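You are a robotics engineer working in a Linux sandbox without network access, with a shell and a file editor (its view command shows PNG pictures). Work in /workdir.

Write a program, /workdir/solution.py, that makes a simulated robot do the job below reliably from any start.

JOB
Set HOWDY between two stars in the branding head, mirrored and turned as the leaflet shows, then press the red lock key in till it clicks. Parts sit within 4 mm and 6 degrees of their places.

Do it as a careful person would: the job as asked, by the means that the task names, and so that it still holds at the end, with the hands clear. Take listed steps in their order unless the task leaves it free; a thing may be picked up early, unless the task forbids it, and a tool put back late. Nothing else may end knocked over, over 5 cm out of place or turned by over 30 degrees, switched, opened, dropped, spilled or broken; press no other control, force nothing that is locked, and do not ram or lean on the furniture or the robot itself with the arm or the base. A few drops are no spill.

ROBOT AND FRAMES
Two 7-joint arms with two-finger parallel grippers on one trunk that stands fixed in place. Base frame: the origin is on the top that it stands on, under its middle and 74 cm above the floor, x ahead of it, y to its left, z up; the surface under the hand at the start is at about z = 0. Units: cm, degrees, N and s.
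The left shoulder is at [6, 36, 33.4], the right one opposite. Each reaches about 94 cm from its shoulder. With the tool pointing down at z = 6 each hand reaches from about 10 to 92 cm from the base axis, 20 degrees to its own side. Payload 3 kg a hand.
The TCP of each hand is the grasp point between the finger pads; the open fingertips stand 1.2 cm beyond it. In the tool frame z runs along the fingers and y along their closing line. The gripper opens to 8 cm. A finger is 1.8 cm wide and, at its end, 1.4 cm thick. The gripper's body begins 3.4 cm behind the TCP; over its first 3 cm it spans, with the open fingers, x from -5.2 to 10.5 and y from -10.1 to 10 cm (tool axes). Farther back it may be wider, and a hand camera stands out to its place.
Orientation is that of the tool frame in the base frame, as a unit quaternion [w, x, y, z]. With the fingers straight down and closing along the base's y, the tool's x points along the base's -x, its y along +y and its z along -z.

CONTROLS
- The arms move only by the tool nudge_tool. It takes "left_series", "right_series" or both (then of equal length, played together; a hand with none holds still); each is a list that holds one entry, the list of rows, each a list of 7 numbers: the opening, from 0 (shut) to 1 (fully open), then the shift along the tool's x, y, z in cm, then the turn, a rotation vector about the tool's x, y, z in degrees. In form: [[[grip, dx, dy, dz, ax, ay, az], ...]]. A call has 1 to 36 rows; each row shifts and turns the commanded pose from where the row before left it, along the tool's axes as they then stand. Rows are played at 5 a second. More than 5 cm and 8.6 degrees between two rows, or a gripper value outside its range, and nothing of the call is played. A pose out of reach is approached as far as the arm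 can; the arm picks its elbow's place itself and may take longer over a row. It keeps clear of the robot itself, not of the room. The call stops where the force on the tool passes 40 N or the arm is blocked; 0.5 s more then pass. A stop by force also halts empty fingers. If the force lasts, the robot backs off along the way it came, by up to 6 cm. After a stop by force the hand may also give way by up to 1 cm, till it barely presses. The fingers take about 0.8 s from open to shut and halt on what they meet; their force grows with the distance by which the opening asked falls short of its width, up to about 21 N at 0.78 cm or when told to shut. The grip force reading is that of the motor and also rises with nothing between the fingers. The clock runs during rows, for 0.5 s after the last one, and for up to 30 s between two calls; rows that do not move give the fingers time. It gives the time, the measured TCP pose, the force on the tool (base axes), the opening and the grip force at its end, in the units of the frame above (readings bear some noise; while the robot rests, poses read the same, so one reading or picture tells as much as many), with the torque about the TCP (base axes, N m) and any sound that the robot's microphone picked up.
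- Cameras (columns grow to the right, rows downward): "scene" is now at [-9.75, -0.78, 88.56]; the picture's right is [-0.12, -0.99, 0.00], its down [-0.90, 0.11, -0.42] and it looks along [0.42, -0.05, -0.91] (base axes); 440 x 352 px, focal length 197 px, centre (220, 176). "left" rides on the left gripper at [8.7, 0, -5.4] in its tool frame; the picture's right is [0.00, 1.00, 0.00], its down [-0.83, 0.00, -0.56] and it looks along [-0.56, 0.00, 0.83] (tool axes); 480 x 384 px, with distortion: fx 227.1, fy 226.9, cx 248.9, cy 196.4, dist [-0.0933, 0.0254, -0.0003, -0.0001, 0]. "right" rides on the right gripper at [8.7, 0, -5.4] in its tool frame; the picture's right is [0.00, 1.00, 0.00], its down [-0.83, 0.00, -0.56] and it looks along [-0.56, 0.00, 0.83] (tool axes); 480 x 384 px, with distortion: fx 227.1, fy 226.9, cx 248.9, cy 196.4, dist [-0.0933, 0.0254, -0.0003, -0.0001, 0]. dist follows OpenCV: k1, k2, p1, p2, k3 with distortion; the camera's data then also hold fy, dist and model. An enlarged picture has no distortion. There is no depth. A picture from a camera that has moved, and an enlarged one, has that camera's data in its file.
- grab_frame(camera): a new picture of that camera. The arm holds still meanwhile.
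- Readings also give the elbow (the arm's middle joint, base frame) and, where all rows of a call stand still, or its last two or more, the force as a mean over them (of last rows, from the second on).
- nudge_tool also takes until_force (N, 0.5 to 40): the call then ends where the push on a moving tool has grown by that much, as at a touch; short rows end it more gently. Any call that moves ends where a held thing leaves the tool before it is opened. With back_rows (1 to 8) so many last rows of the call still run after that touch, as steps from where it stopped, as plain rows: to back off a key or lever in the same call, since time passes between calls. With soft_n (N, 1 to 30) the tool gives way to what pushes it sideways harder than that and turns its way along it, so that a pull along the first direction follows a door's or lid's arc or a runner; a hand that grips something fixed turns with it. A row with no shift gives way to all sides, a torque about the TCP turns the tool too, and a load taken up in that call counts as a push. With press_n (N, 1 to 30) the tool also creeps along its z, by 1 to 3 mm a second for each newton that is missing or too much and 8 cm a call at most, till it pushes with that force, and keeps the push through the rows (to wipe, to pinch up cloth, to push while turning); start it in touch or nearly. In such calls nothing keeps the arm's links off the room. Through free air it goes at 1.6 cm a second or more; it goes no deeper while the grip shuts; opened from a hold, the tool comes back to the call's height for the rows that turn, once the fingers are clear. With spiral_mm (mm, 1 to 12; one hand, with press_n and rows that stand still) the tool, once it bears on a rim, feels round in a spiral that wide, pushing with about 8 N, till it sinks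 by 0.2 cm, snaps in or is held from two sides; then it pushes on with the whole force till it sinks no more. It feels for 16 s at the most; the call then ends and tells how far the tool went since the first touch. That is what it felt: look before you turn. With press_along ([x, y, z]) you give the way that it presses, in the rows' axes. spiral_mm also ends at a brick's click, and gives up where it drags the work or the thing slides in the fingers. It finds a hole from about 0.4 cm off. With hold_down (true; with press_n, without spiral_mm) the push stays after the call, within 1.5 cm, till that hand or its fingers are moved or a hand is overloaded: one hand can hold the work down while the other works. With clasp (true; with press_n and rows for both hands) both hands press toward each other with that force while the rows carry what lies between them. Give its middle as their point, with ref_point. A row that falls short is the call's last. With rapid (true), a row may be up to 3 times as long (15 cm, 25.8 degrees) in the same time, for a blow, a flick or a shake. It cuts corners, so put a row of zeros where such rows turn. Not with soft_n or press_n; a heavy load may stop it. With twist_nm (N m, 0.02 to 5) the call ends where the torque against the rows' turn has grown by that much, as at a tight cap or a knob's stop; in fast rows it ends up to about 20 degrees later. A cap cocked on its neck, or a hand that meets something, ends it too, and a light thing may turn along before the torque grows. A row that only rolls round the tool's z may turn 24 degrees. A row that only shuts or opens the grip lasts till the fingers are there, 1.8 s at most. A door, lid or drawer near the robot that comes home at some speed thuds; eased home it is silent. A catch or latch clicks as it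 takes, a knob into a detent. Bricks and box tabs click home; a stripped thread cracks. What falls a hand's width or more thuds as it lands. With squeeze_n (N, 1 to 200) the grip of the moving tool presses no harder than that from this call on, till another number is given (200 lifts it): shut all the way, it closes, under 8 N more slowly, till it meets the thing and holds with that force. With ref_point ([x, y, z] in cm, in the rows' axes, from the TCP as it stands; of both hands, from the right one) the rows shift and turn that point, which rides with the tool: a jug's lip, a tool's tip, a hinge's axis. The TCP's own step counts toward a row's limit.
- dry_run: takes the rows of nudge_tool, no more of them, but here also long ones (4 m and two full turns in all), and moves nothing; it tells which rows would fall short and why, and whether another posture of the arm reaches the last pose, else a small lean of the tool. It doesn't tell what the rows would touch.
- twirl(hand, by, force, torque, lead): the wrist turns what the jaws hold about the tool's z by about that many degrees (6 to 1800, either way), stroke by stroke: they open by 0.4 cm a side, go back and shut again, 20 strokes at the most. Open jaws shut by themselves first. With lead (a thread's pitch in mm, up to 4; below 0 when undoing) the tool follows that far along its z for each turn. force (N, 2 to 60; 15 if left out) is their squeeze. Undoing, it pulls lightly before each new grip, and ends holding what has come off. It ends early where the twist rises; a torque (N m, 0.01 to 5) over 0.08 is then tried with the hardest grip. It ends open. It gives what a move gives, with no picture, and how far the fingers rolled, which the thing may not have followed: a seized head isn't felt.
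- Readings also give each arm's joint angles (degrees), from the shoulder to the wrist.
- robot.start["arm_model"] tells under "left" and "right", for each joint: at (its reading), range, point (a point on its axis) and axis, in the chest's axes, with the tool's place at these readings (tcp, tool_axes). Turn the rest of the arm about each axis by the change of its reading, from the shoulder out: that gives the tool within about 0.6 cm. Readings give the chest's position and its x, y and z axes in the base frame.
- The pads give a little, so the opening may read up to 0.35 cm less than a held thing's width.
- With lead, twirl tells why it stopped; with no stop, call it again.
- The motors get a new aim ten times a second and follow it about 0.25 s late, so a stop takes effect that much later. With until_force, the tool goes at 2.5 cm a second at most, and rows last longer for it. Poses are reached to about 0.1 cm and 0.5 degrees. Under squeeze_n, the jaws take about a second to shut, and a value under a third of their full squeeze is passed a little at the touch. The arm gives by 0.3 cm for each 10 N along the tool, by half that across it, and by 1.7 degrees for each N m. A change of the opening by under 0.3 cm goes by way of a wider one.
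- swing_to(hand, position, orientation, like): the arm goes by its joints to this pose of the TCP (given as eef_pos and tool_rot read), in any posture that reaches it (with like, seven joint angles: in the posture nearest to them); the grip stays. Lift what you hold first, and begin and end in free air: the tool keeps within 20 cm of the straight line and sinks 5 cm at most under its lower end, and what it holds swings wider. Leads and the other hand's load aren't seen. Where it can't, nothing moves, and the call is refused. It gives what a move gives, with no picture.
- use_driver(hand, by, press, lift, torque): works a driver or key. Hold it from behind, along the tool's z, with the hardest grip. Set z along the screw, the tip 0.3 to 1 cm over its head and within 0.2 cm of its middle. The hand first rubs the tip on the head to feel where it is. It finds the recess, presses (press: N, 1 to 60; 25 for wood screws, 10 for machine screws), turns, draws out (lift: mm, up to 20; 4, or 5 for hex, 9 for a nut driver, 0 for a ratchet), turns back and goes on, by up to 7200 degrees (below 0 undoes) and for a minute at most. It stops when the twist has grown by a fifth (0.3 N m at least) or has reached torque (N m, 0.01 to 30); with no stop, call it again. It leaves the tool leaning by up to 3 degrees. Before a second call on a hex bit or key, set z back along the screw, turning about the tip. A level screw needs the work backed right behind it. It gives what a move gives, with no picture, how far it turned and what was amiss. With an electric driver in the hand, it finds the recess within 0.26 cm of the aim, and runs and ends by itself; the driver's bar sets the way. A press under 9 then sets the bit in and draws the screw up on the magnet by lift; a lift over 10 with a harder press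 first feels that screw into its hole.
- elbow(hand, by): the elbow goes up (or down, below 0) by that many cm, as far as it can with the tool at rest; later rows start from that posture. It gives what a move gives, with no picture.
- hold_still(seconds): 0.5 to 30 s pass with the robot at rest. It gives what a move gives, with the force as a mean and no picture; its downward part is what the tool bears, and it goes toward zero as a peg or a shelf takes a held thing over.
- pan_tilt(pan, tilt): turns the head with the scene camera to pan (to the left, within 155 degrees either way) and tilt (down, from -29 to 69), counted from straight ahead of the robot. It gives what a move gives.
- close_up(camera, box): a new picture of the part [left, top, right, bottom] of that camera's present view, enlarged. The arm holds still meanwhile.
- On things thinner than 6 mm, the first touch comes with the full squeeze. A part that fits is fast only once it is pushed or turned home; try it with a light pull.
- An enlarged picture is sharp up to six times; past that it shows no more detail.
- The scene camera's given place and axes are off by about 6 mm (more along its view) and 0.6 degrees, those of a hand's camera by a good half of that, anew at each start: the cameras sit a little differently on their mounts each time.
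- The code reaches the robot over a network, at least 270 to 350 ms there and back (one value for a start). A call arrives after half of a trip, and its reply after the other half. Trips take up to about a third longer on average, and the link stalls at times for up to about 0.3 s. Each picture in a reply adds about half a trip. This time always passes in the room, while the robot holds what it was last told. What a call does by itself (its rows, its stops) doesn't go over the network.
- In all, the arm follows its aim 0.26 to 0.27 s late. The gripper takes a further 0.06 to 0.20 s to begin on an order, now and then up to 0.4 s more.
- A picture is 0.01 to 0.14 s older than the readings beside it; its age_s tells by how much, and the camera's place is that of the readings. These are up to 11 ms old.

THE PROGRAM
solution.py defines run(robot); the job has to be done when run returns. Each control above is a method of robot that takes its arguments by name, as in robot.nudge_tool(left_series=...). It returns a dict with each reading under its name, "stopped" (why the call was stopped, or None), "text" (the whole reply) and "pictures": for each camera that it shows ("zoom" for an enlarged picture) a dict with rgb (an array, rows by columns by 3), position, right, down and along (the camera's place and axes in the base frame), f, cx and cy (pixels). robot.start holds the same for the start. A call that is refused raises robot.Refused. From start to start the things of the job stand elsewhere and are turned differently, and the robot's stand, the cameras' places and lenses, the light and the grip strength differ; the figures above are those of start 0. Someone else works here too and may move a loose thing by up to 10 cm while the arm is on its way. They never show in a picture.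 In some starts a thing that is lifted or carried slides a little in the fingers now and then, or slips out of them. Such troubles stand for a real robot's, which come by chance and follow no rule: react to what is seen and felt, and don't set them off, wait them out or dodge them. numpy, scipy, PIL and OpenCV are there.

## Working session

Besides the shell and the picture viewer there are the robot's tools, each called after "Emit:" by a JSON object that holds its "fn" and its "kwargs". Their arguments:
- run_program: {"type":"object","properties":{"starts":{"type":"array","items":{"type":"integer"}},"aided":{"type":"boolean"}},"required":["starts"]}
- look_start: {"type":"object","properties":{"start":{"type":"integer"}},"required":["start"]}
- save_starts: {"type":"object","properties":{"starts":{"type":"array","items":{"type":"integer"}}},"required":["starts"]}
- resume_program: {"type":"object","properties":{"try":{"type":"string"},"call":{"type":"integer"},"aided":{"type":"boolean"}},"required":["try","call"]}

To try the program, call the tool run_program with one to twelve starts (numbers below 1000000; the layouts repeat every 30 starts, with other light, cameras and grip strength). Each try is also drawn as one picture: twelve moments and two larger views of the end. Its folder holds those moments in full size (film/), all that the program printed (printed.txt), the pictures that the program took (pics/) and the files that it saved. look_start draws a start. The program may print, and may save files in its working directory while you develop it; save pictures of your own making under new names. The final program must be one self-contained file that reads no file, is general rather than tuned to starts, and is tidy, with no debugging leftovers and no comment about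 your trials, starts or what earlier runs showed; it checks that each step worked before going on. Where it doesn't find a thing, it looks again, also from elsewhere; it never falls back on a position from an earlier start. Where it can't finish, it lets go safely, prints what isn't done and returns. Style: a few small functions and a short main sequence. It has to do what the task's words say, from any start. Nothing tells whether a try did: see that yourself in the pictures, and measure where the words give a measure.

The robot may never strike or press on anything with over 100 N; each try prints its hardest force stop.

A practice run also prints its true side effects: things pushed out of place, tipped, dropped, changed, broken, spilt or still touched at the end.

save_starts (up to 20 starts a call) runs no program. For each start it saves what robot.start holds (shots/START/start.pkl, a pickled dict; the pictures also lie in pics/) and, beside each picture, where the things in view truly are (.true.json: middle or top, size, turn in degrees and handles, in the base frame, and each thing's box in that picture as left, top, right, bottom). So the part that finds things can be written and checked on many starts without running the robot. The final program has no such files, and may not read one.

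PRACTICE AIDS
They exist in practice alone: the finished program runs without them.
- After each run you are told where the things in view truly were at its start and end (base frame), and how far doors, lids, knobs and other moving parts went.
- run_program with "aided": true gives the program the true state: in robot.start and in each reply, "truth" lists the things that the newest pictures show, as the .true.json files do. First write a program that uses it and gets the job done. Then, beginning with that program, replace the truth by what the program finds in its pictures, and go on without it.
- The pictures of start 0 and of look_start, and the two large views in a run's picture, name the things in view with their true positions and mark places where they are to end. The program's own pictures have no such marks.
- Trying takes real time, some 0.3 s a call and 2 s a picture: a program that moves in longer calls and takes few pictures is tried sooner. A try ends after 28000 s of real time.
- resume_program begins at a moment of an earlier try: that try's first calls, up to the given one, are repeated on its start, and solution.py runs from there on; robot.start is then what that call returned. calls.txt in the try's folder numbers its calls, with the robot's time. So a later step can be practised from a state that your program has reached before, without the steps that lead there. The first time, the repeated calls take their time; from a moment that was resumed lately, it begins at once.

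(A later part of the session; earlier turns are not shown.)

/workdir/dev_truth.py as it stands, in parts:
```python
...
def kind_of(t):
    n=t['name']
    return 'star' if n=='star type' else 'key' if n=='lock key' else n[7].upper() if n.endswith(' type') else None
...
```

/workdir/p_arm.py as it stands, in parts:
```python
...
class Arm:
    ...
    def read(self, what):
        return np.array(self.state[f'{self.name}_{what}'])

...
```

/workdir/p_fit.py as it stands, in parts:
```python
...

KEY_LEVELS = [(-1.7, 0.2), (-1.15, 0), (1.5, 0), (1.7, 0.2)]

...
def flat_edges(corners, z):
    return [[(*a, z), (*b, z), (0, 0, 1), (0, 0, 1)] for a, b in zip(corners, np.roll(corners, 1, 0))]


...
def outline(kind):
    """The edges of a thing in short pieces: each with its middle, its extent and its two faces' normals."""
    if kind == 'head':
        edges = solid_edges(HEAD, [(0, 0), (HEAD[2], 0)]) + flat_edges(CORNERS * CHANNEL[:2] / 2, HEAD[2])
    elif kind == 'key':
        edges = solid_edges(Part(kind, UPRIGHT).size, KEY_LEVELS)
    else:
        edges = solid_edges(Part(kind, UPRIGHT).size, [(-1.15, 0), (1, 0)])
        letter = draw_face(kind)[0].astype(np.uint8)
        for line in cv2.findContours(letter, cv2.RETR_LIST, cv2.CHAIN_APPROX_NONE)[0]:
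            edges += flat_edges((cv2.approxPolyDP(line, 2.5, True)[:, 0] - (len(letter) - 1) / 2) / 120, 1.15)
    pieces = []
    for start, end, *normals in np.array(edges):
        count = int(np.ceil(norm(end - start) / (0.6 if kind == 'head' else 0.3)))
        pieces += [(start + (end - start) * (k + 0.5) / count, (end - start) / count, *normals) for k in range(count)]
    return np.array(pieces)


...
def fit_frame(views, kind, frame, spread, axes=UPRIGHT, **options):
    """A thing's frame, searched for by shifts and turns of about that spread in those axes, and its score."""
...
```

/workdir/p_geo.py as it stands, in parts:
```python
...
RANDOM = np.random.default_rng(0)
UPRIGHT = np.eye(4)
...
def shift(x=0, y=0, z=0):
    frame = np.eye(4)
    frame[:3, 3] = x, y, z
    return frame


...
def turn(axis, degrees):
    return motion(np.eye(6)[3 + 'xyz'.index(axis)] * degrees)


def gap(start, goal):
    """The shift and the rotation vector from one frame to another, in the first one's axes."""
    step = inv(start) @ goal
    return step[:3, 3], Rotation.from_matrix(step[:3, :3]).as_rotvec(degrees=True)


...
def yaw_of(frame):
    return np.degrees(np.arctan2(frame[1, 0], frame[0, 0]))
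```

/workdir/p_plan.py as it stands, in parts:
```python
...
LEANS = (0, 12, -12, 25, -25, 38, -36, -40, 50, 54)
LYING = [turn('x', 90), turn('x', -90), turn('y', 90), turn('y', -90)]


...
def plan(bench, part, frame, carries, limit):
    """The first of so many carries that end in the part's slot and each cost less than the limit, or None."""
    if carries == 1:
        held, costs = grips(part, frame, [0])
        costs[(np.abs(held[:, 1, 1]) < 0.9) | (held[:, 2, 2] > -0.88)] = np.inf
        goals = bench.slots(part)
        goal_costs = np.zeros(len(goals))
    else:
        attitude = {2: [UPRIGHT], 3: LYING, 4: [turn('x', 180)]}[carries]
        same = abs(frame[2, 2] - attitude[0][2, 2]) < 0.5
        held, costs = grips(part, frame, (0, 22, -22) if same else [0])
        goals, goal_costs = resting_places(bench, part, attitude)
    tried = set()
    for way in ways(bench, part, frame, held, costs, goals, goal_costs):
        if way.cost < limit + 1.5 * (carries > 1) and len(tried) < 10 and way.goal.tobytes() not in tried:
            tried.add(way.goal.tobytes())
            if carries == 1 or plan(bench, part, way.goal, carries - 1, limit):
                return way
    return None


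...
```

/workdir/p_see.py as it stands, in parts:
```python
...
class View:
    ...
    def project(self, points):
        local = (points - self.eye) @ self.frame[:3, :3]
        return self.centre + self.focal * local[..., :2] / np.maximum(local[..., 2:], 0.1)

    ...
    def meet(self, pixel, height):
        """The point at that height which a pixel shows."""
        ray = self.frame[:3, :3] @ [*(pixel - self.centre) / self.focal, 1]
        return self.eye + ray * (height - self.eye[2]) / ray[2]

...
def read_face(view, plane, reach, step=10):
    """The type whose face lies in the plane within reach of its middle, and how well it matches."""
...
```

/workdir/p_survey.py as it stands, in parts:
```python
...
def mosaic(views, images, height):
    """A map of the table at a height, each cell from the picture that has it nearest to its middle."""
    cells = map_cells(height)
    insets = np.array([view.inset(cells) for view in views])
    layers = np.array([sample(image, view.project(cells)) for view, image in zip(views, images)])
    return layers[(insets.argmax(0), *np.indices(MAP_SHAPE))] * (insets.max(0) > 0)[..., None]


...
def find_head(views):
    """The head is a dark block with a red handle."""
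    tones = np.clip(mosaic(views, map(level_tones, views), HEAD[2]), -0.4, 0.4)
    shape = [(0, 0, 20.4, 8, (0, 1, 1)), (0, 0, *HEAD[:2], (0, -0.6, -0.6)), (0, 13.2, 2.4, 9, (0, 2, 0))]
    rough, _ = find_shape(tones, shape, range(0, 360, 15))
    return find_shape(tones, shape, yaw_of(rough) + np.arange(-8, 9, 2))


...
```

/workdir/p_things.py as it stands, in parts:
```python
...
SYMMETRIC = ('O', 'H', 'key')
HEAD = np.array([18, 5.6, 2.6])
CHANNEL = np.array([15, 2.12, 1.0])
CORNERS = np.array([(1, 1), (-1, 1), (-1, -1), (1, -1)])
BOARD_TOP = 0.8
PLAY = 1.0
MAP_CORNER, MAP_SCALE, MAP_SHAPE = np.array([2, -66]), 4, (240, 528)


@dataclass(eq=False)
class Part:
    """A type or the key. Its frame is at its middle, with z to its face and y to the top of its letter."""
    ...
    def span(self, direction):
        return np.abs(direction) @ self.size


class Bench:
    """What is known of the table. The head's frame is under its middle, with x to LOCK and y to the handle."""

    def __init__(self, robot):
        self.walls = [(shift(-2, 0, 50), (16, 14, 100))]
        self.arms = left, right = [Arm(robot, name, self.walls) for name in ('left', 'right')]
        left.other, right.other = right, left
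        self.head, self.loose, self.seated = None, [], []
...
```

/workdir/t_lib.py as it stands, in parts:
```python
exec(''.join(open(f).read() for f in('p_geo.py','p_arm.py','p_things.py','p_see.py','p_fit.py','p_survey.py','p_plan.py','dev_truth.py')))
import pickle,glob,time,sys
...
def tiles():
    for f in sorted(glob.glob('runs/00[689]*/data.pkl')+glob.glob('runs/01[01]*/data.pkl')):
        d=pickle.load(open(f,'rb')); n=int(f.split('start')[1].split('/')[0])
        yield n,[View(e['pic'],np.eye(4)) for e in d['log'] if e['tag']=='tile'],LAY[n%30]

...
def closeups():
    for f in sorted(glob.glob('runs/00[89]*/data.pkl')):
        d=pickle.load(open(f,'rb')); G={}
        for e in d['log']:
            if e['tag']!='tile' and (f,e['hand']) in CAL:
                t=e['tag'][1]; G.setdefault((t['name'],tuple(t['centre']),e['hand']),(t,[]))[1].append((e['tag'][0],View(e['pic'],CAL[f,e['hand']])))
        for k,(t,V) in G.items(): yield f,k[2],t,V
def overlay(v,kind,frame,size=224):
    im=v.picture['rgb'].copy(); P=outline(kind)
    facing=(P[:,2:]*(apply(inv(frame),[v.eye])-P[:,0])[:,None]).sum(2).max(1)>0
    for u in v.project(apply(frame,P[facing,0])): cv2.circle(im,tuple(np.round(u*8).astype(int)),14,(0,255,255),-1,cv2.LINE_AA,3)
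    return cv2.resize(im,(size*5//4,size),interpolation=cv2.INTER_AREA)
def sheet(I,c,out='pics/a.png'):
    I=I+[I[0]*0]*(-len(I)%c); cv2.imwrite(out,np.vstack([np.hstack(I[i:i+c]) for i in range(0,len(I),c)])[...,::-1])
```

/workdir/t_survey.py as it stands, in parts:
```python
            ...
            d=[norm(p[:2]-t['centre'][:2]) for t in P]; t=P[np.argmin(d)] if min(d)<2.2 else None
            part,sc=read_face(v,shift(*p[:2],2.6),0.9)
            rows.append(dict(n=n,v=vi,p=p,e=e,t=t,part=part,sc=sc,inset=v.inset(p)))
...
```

View /workdir/pics/a.png

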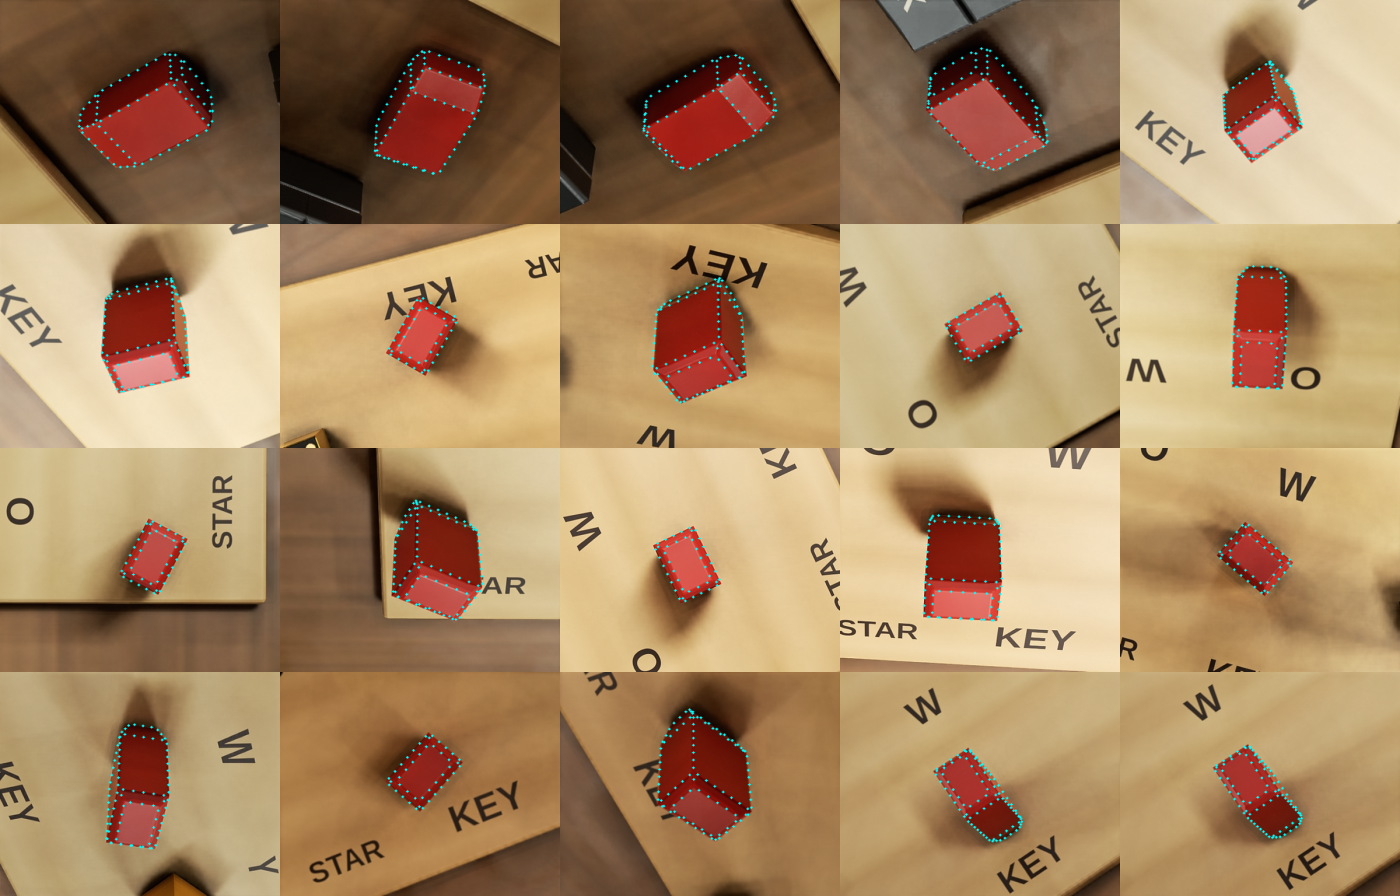

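```bash
cd /workdir && python3 - <<'E'
s=open('p_things.py').read()
s=s.replace("HEAD = np.array([18, 5.6, 2.6])\nCHANNEL = np.array([15, 2.12, 1.0])","HEAD = np.array([18, 5.5, 2.5])\nCHANNEL = np.array([15, 2.2, 0.9])")
s=s.replace("BOARD_TOP = 0.8\n","BOARD_TOP = 0.8\nFLOORS = np.array([0, BOARD_TOP, HEAD[2] - CHANNEL[2], HEAD[2]])\nLYING = [turn('x', 90), turn('y', 90), turn('x', -90), turn('y', -90)]\nFACE_DOWN = turn('x', 180)\n")
s=s.replace('''        return np.abs(direction) @ self.size
''','''        return np.abs(direction) @ self.size

    @property
    def height(self):
        return self.span(self.frame[2, :3])

    def on(self, floor):
        """The same part, resting on a floor of that height."""
        return Part(self.kind, shift(z=floor + self.height / 2 - self.frame[2, 3]) @ self.frame)
''')
open('p_things.py','w').write(s)
s=open('p_plan.py').read()
s=s.replace("LYING = [turn('x', 90), turn('x', -90), turn('y', 90), turn('y', -90)]\n","").replace("[turn('x', 180)]","[FACE_DOWN]")
open('p_plan.py','w').write(s)
s=open('p_fit.py').read()
s=s.replace("KEY_LEVELS = [(-1.7, 0.2), (-1.15, 0), (1.5, 0), (1.7, 0.2)]","KEY_LEVELS = [(-1.7, (0.3, 0.1)), (-1, 0), (1.48, 0), (1.7, 0.22)]")
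s=s.replace("flat_edges(CORNERS * CHANNEL[:2] / 2, HEAD[2])","flat_edges(CORNERS * (7.58, 1.11), HEAD[2])")
s+='''

def best_fit(views, guesses):
    """Of several guesses at a part, the one that fits the pictures best, set on its floor, and its score."""
    def refined(parts, *spread, **options):
        fits = [(part.kind, *fit_frame(views, part.kind, part.frame, spread, **options)) for part in parts]
        return [(Part(kind, frame), score) for kind, frame, score in sorted(fits, key=lambda found: -found[2])]

    if len(guesses) > 5:
        guesses = [part for part, _ in refined(guesses, 0.5, 0.5, 0.3, 0, 0, 8, smears=(0.25, 0.12), count=70)[:5]]
    part, score = refined(guesses, 0.25, 0.25, 0.3, 0, 0, 4)[0]
    floor = FLOORS[np.abs(part.frame[2, 3] - part.height / 2 - FLOORS).argmin()]
    return refined([part.on(floor)], 0.15, 0.15, 0, 0, 0, 1.5, smears=(0.1, 0.05, 0.03))[0]


def look_alikes(part):
    """The part, and the part turned so that its letter looks the same on another body."""
    angles = dict(star=range(0, 360, 72), O=(0, 90)).get(part.kind, [0])
    middle = shift(y=-0.087 * (part.kind == 'star'))
    return [Part(part.kind, part.frame @ middle @ turn('z', angle) @ inv(middle)) for angle in angles]


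def read_type(views, point):
    """The type near a point whose face is best seen, on top or on a side, and how well it matches."""
    readings = []
    for view in views:
        readings.append(read_face(view, shift(*point[:2], 2.7), 1.4))
        bearing = np.degrees(np.arctan2(*(view.eye - point)[1::-1]))
        for yaw in bearing + np.arange(-48, 49, 12):
            side = shift(*point[:2], 1.2) @ turn('z', yaw) @ turn('y', 90) @ shift(z=1.1)
            part, match = read_face(view, side, 1.4, 90)
            middle = view.meet(view.project(part.frame[:3, 3]), part.height / 2 + 0.2)
            readings.append((Part(part.kind, shift(*middle - part.frame[:3, 3]) @ part.frame), match))
    return max(readings, key=lambda reading: reading[1])


def any_way_round(kind, point, attitudes):
    return [Part(kind, shift(*point) @ turn('z', yaw) @ attitude).on(0.3)
            for attitude in attitudes for yaw in range(0, 360, 20)]
'''
open('p_fit.py','w').write(s)
E
cat > t_id.py <<'E'
from t_lib import *
ims=[];R={}
for f,h,t,V in closeups():
    k=kind_of(t)
    if not k: continue
    views=[v for _,v in V]; p=np.array([*t['centre'][:2]+RANDOM.normal(0,.35,2),2]); t0=time.time()
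    if not t['tilt'] and k not in('star','O','key') and RANDOM.random()<.7: continue
    if k=='key': m=1; part,s=best_fit(views,any_way_round(k,p,[UPRIGHT,*LYING[:2]]))
    else:
        part,m=read_type(views,p); part,s=best_fit(views,look_alikes(part))
    e=part.frame[:3,3]-t['centre']; dy=(yaw_of(part.frame)-t['yaw']+180)%360-180
    if k in SYMMETRIC: dy=(dy+90)%180-90
    R.setdefault(k,[]).append((m,s,time.time()-t0))
    if t['tilt'] or part.kind!=k or abs(dy)>3 or norm(e)>.35 or s<.75:
        print(f[5:16],k,part.kind,'tilt',t['tilt'],len(views),'m %.2f s %.2f'%(m,s),e,'%.0f'%dy,part.frame[2,:3]); ims+=[overlay(v,part.kind,part.frame) for v in views[-2:]]
for k,r in R.items(): print(k,len(r),np.min(r,0),np.mean(r,0))
sheet(ims[:30],6)
E
python3 t_id.py
```

```text
008_start14 key key tilt 90 5 m 1.00 s 0.92 [-0.01  0.09  0.  ] -47 [-1.  0.  0.]
008_start14 D L tilt 90 1 m 0.66 s 0.40 [-0.38  1.56  0.35] -110 [0. 0. 1.]
009_start34 Y Y tilt 0 1 m 0.91 s 0.91 [ 0.07  0.02 -0.85] -0 [0. 0. 1.]
009_start34 W W tilt 90 4 m 0.81 s 0.92 [0.01 0.01 0.  ] -1 [-0.  1.  0.]
009_start34 star L tilt 90 5 m 0.76 s 0.29 [-0.09 -1.64  0.15] 98 [0. 0. 1.]
009_start45 D D tilt 90 5 m 0.79 s 0.91 [ 0.05 -0.07  0.  ] -0 [-0.  1.  0.]
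009_start47 star star tilt 90 3 m 0.91 s 1.01 [-0.11  0.06 -0.02] -0 [-1.  0.  0.]
009_start47 W L tilt 90 3 m 0.77 s 0.23 [ 0.76  1.28 -0.05] -89 [0. 0. 1.]
009_start52 W W tilt 90 5 m 0.85 s 0.95 [ 0.15 -0.01  0.  ] -0 [ 0. -1.  0.]
009_start54 W W tilt 90 5 m 0.87 s 0.97 [-0.08  0.1   0.  ] -0 [-0.  1.  0.]
009_start56 D L tilt 90 4 m 0.76 s 0.30 [-0.04  0.53  0.35] 90 [0. 0. 1.]
star 22 [0.76 0.29 0.5 ] [0.94 1.   1.04]
key 11 [1.   0.85 1.94] [1.   0.96 2.66]
W 7 [0.77 0.23 0.35] [0.86 0.88 1.15]
O 11 [0.92 0.87 0.68] [0.94 1.   0.81]
D 3 [0.66 0.3  0.36] [0.74 0.54 1.21]
H 3 [0.93 0.85 0.71] [0.94 1.   0.71]
L 1 [0.94 1.06 0.74] [0.94 1.06 0.74]
Y 2 [0.91 0.91 0.36] [0.93 0.97 0.45]
A 1 [0.97 1.03 0.78] [0.97 1.03 0.78]
```

View /workdir/pics/a.png

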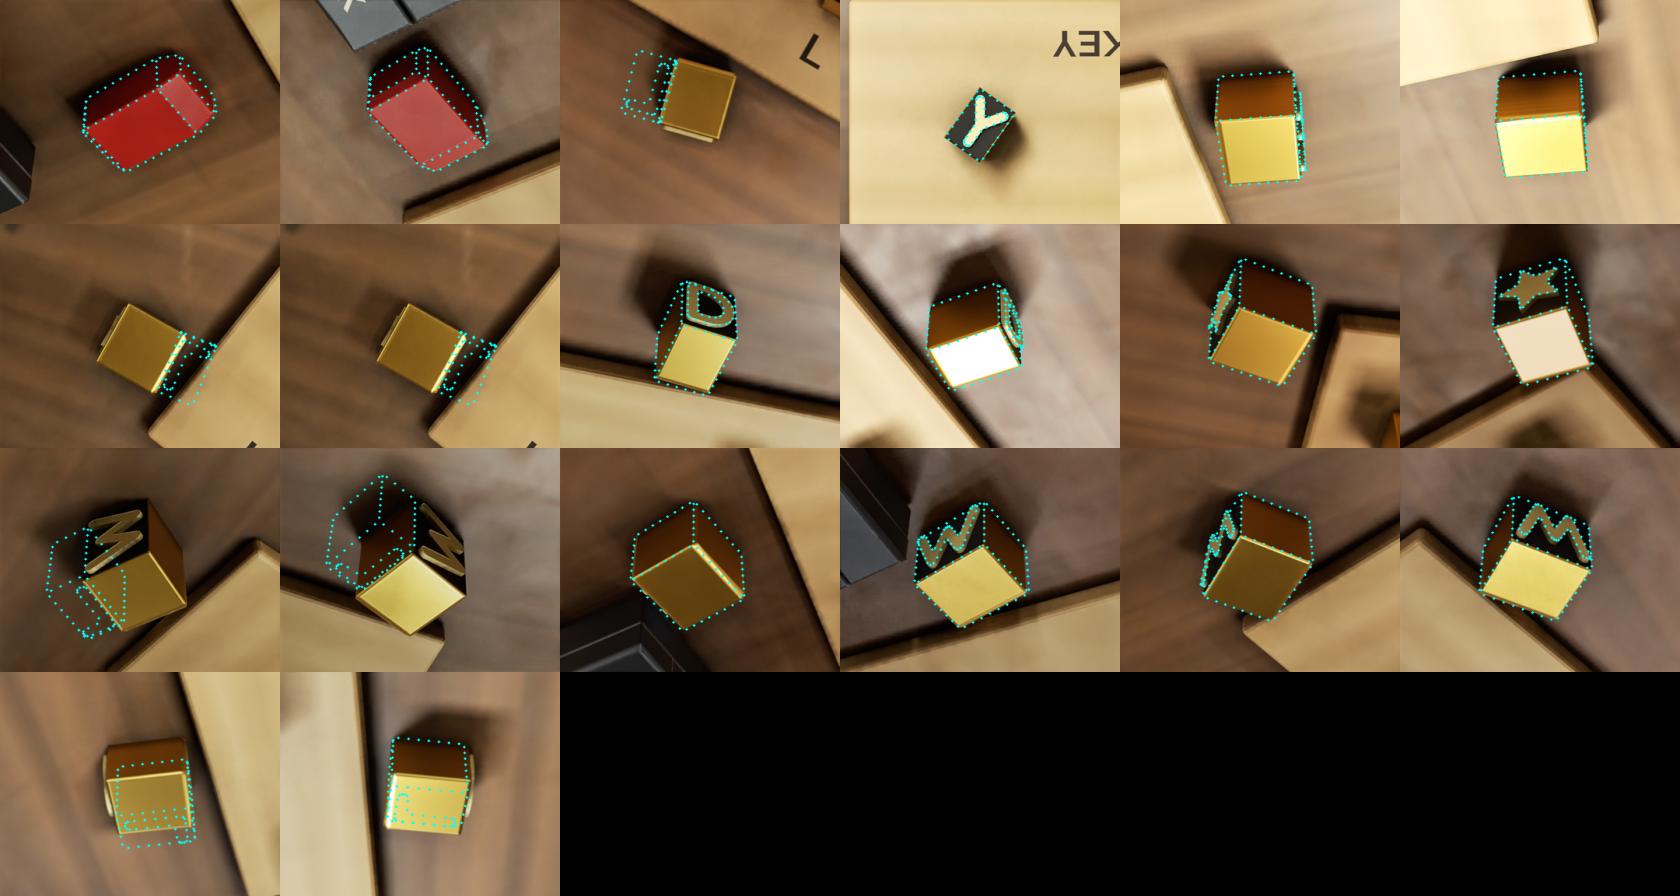

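```bash
cd /workdir && cat > t_head.py <<'E'
from t_lib import *
ims=[];o=[]
for n,V,T in tiles():
    H,s=find_head(V)
    h=[t for t in T if t['name']=='branding head'][0]
    Ht=shift(*h['centre'][:2])@turn('z',h['yaw'])@shift(0,-7.6)
    g=gap(Ht,H); o.append((s,*g[0][:2],g[1][2]))
    if norm(g[0])>1.2 or abs(g[1][2])>4:
        print(n,o[-1]); m=mosaic(V,[v.picture['rgb'] for v in V],2.5).astype('u1'); t=mosaic(V,map(level_tones,V),2.5)
        ims+=[m[::-1,::-1],np.clip(128+300*t[::-1,::-1][...,[1,2,2]],0,255).astype('u1')]
o=np.array(o); print(o.min(0),o.max(0),len(o))
if ims: sheet(ims[:8],2)
E
python3 t_head.py
```

```text
34 (np.float32(0.14026102), np.float64(1.0514007954690676), np.float64(25.92810836849474), np.float64(173.0))
45 (np.float32(0.12579316), np.float64(-0.22768867982074248), np.float64(24.54463507618507), np.float64(-177.00000000000006))
[   0.13   -0.57   -0.25 -177.  ] [  0.18   1.05  25.93 173.  ] 32
```

View /workdir/pics/a.png

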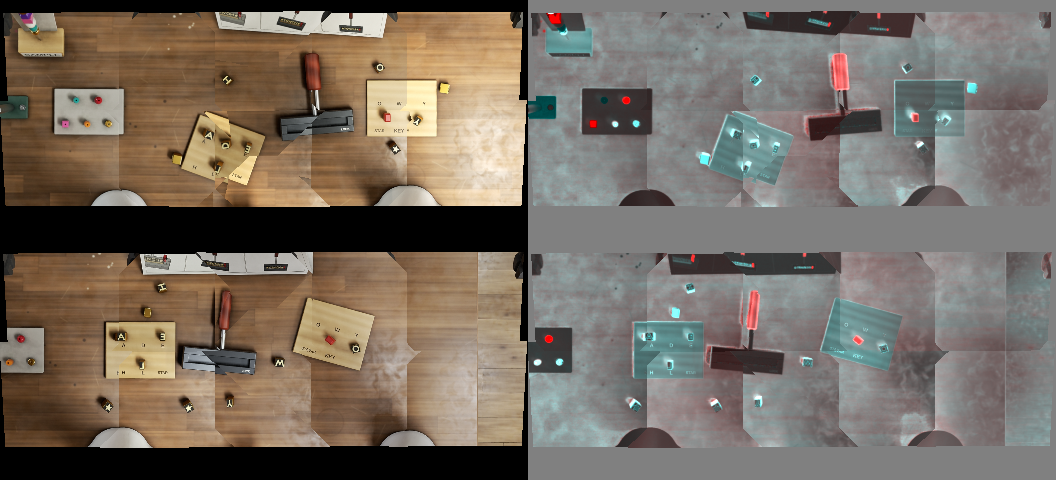

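```bash
cd /workdir && python3 - <<'E'
s=open('p_survey.py').read()
s=s.replace("""    tones = np.clip(mosaic(views, map(level_tones, views), HEAD[2]), -0.4, 0.4)
    shape = [(0, 0, 20.4, 8, (0, 1, 1)), (0, 0, *HEAD[:2], (0, -0.6, -0.6)), (0, 13.2, 2.4, 9, (0, 2, 0))]""",
"""    tones = np.clip(mosaic(views, map(level_tones, views), HEAD[2]), np.float32((-0.1, -0.4, -0.4)), 0.4)
    shape = [(0, 0, 20.4, 8, (0, 1, 1)), (0, 0, *HEAD[:2], (-1, -0.6, -0.6)), (0, 13.2, 2.4, 9, (0, 2, 0))]""")
open('p_survey.py','w').write(s)
s=open('t_survey.py').read()
s=s.replace("read_face(v,shift(*p[:2],2.6),0.9)","read_face(v,shift(*p[:2],2.7),1.6)").replace("H,s=find_head(V)","H,s=np.eye(4),0")
open('t_survey.py','w').write(s)
E
python3 t_head.py; time python3 t_survey.py; python3 t_x.py | cut -c1-900
```

```text
[ 0.11 -0.57 -0.21 -2.  ] [0.15 0.61 0.49 2.  ] 32
[  0.   -33.87 -33.61 -92.  ] [ 0.   14.62 35.82 95.  ]
2322
(1, (21.9, 6.0, 1.2)) star star 0.94 74 | (32, (25.4, 19.0, 1.2)) star star 0.94 144 | (33, (47.9, 32.2, 1.2)) star star 0.95 -73 | (37, (30.3, 24.8, 1.2)) star star 0.96 -73 | (52, (24.8, -3.4, 1.2)) star star 0.96 73 | (56, (40.8, -6.8, 1.2)) star star 0.95 -73 | (60, (18.9, 20.8, 1.2)) star star 0.93 75 | (60, (21.0, 1.4, 1.2)) star star 0.94 144 | (61, (21.9, 6.0, 1.2)) star star 0.95 144 | (61, (33.3, 18.6, 2.0)) star star 0.94 -74 | (66, (44.4, -20.1, 1.2)) star star 0.95 73 | (71, (38.1, 15.0, 1.2)) star star 0.96 72 | (71, (20.0, 3.2, 1.2)) star star 0.95 144 | (72, (44.9, 24.0, 1.2)) star star 0.94 -75 | (76, (15.2, 43.9, 1.2)) star star 0.95 74 | (79, (25.3, 17.6, 1.2)) star star 0.94 -74 | (80, (24.9, 21.4, 2.0)) star star 0.92 75 | (87, (21.2, 38.8, 2.0)) star star 0.93 -146 | (87, (43.0, -19.7, 1.2)) star star 0.95 74 | (89, (38.7, 21.8, 1.2)) star star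 0.95 -74 | (89, (25.6
upright [0.85 0.87 0.89 0.93]
false face [0.81 0.81 0.81 0.81 0.81 0.81 0.81 0.81 0.82 0.82 0.93 0.95]
key red [0.64 0.66 0.69 0.71 0.77 0.77 0.77 0.79]
other red [0.41 0.41 0.41 0.42 0.42 0.43 0.44 0.44]
1 [-0.58  0.05  0.27] 8 [0.42 0.   0.54] 8 [-0.77  0.13  0.29] 14 [-1.08  0.2   0.39] 34 [-0.32  0.1   0.58] 34 [-0.33  0.02  0.37] 45 [-0.05  0.01  0.55] 47 [ 0.41 -0.02  0.56] 47 [-0.59  0.02  0.22] 52 [ 0.56 -0.01  0.58] 54 [0.27 0.   0.59] 56 [-0.19  0.01  0.57] 61 [ 0.25 -0.04  0.53] 68 [ 0.48 -0.01  0.55] 68 [ 0.54 -0.07  0.47] 69 [ 0.42 -0.09  0.48] 70 [-0.61  0.12  0.25] 83 [0.07 0.   0.58] 83 [-0.19  0.04  0.51] 85 [ 0.08 -0.    0.56] 88 [-0.66  0.08  0.34] 88 [-0.1   0.18  0.77] 
false brass [(45, array([31., 58.]), array([-0.78,  0.31,  0.82], dtype=float32)), (37, array([ 20., -17.]), array([-1.18,  0.41,  0.62], dtype=float32)), (60, array([20., 19.]), array([-0.68,  0.16,  0.35], dtype=float32)), (66, array([ 39., -14.]), array([ 0.53, -0.14,  0.03], dtype=float32)), (72, array([40., 38.]), array([ 0.53, -0.14,  0.03], dtype=float32)), (33, array([22., 17.]), array([-0.62,  0.13,  0.29], dtype=float32)), (34, array([32., 14.]), array([ 0.47, -0.15,  0.02], dtype=float32)), (88, array([ 30., -13.]), array([ 0.29, -0.11,  0.05], dtype=float32))]
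real	2m28.181s
user	4m32.217s
sys	0m2.912s
```

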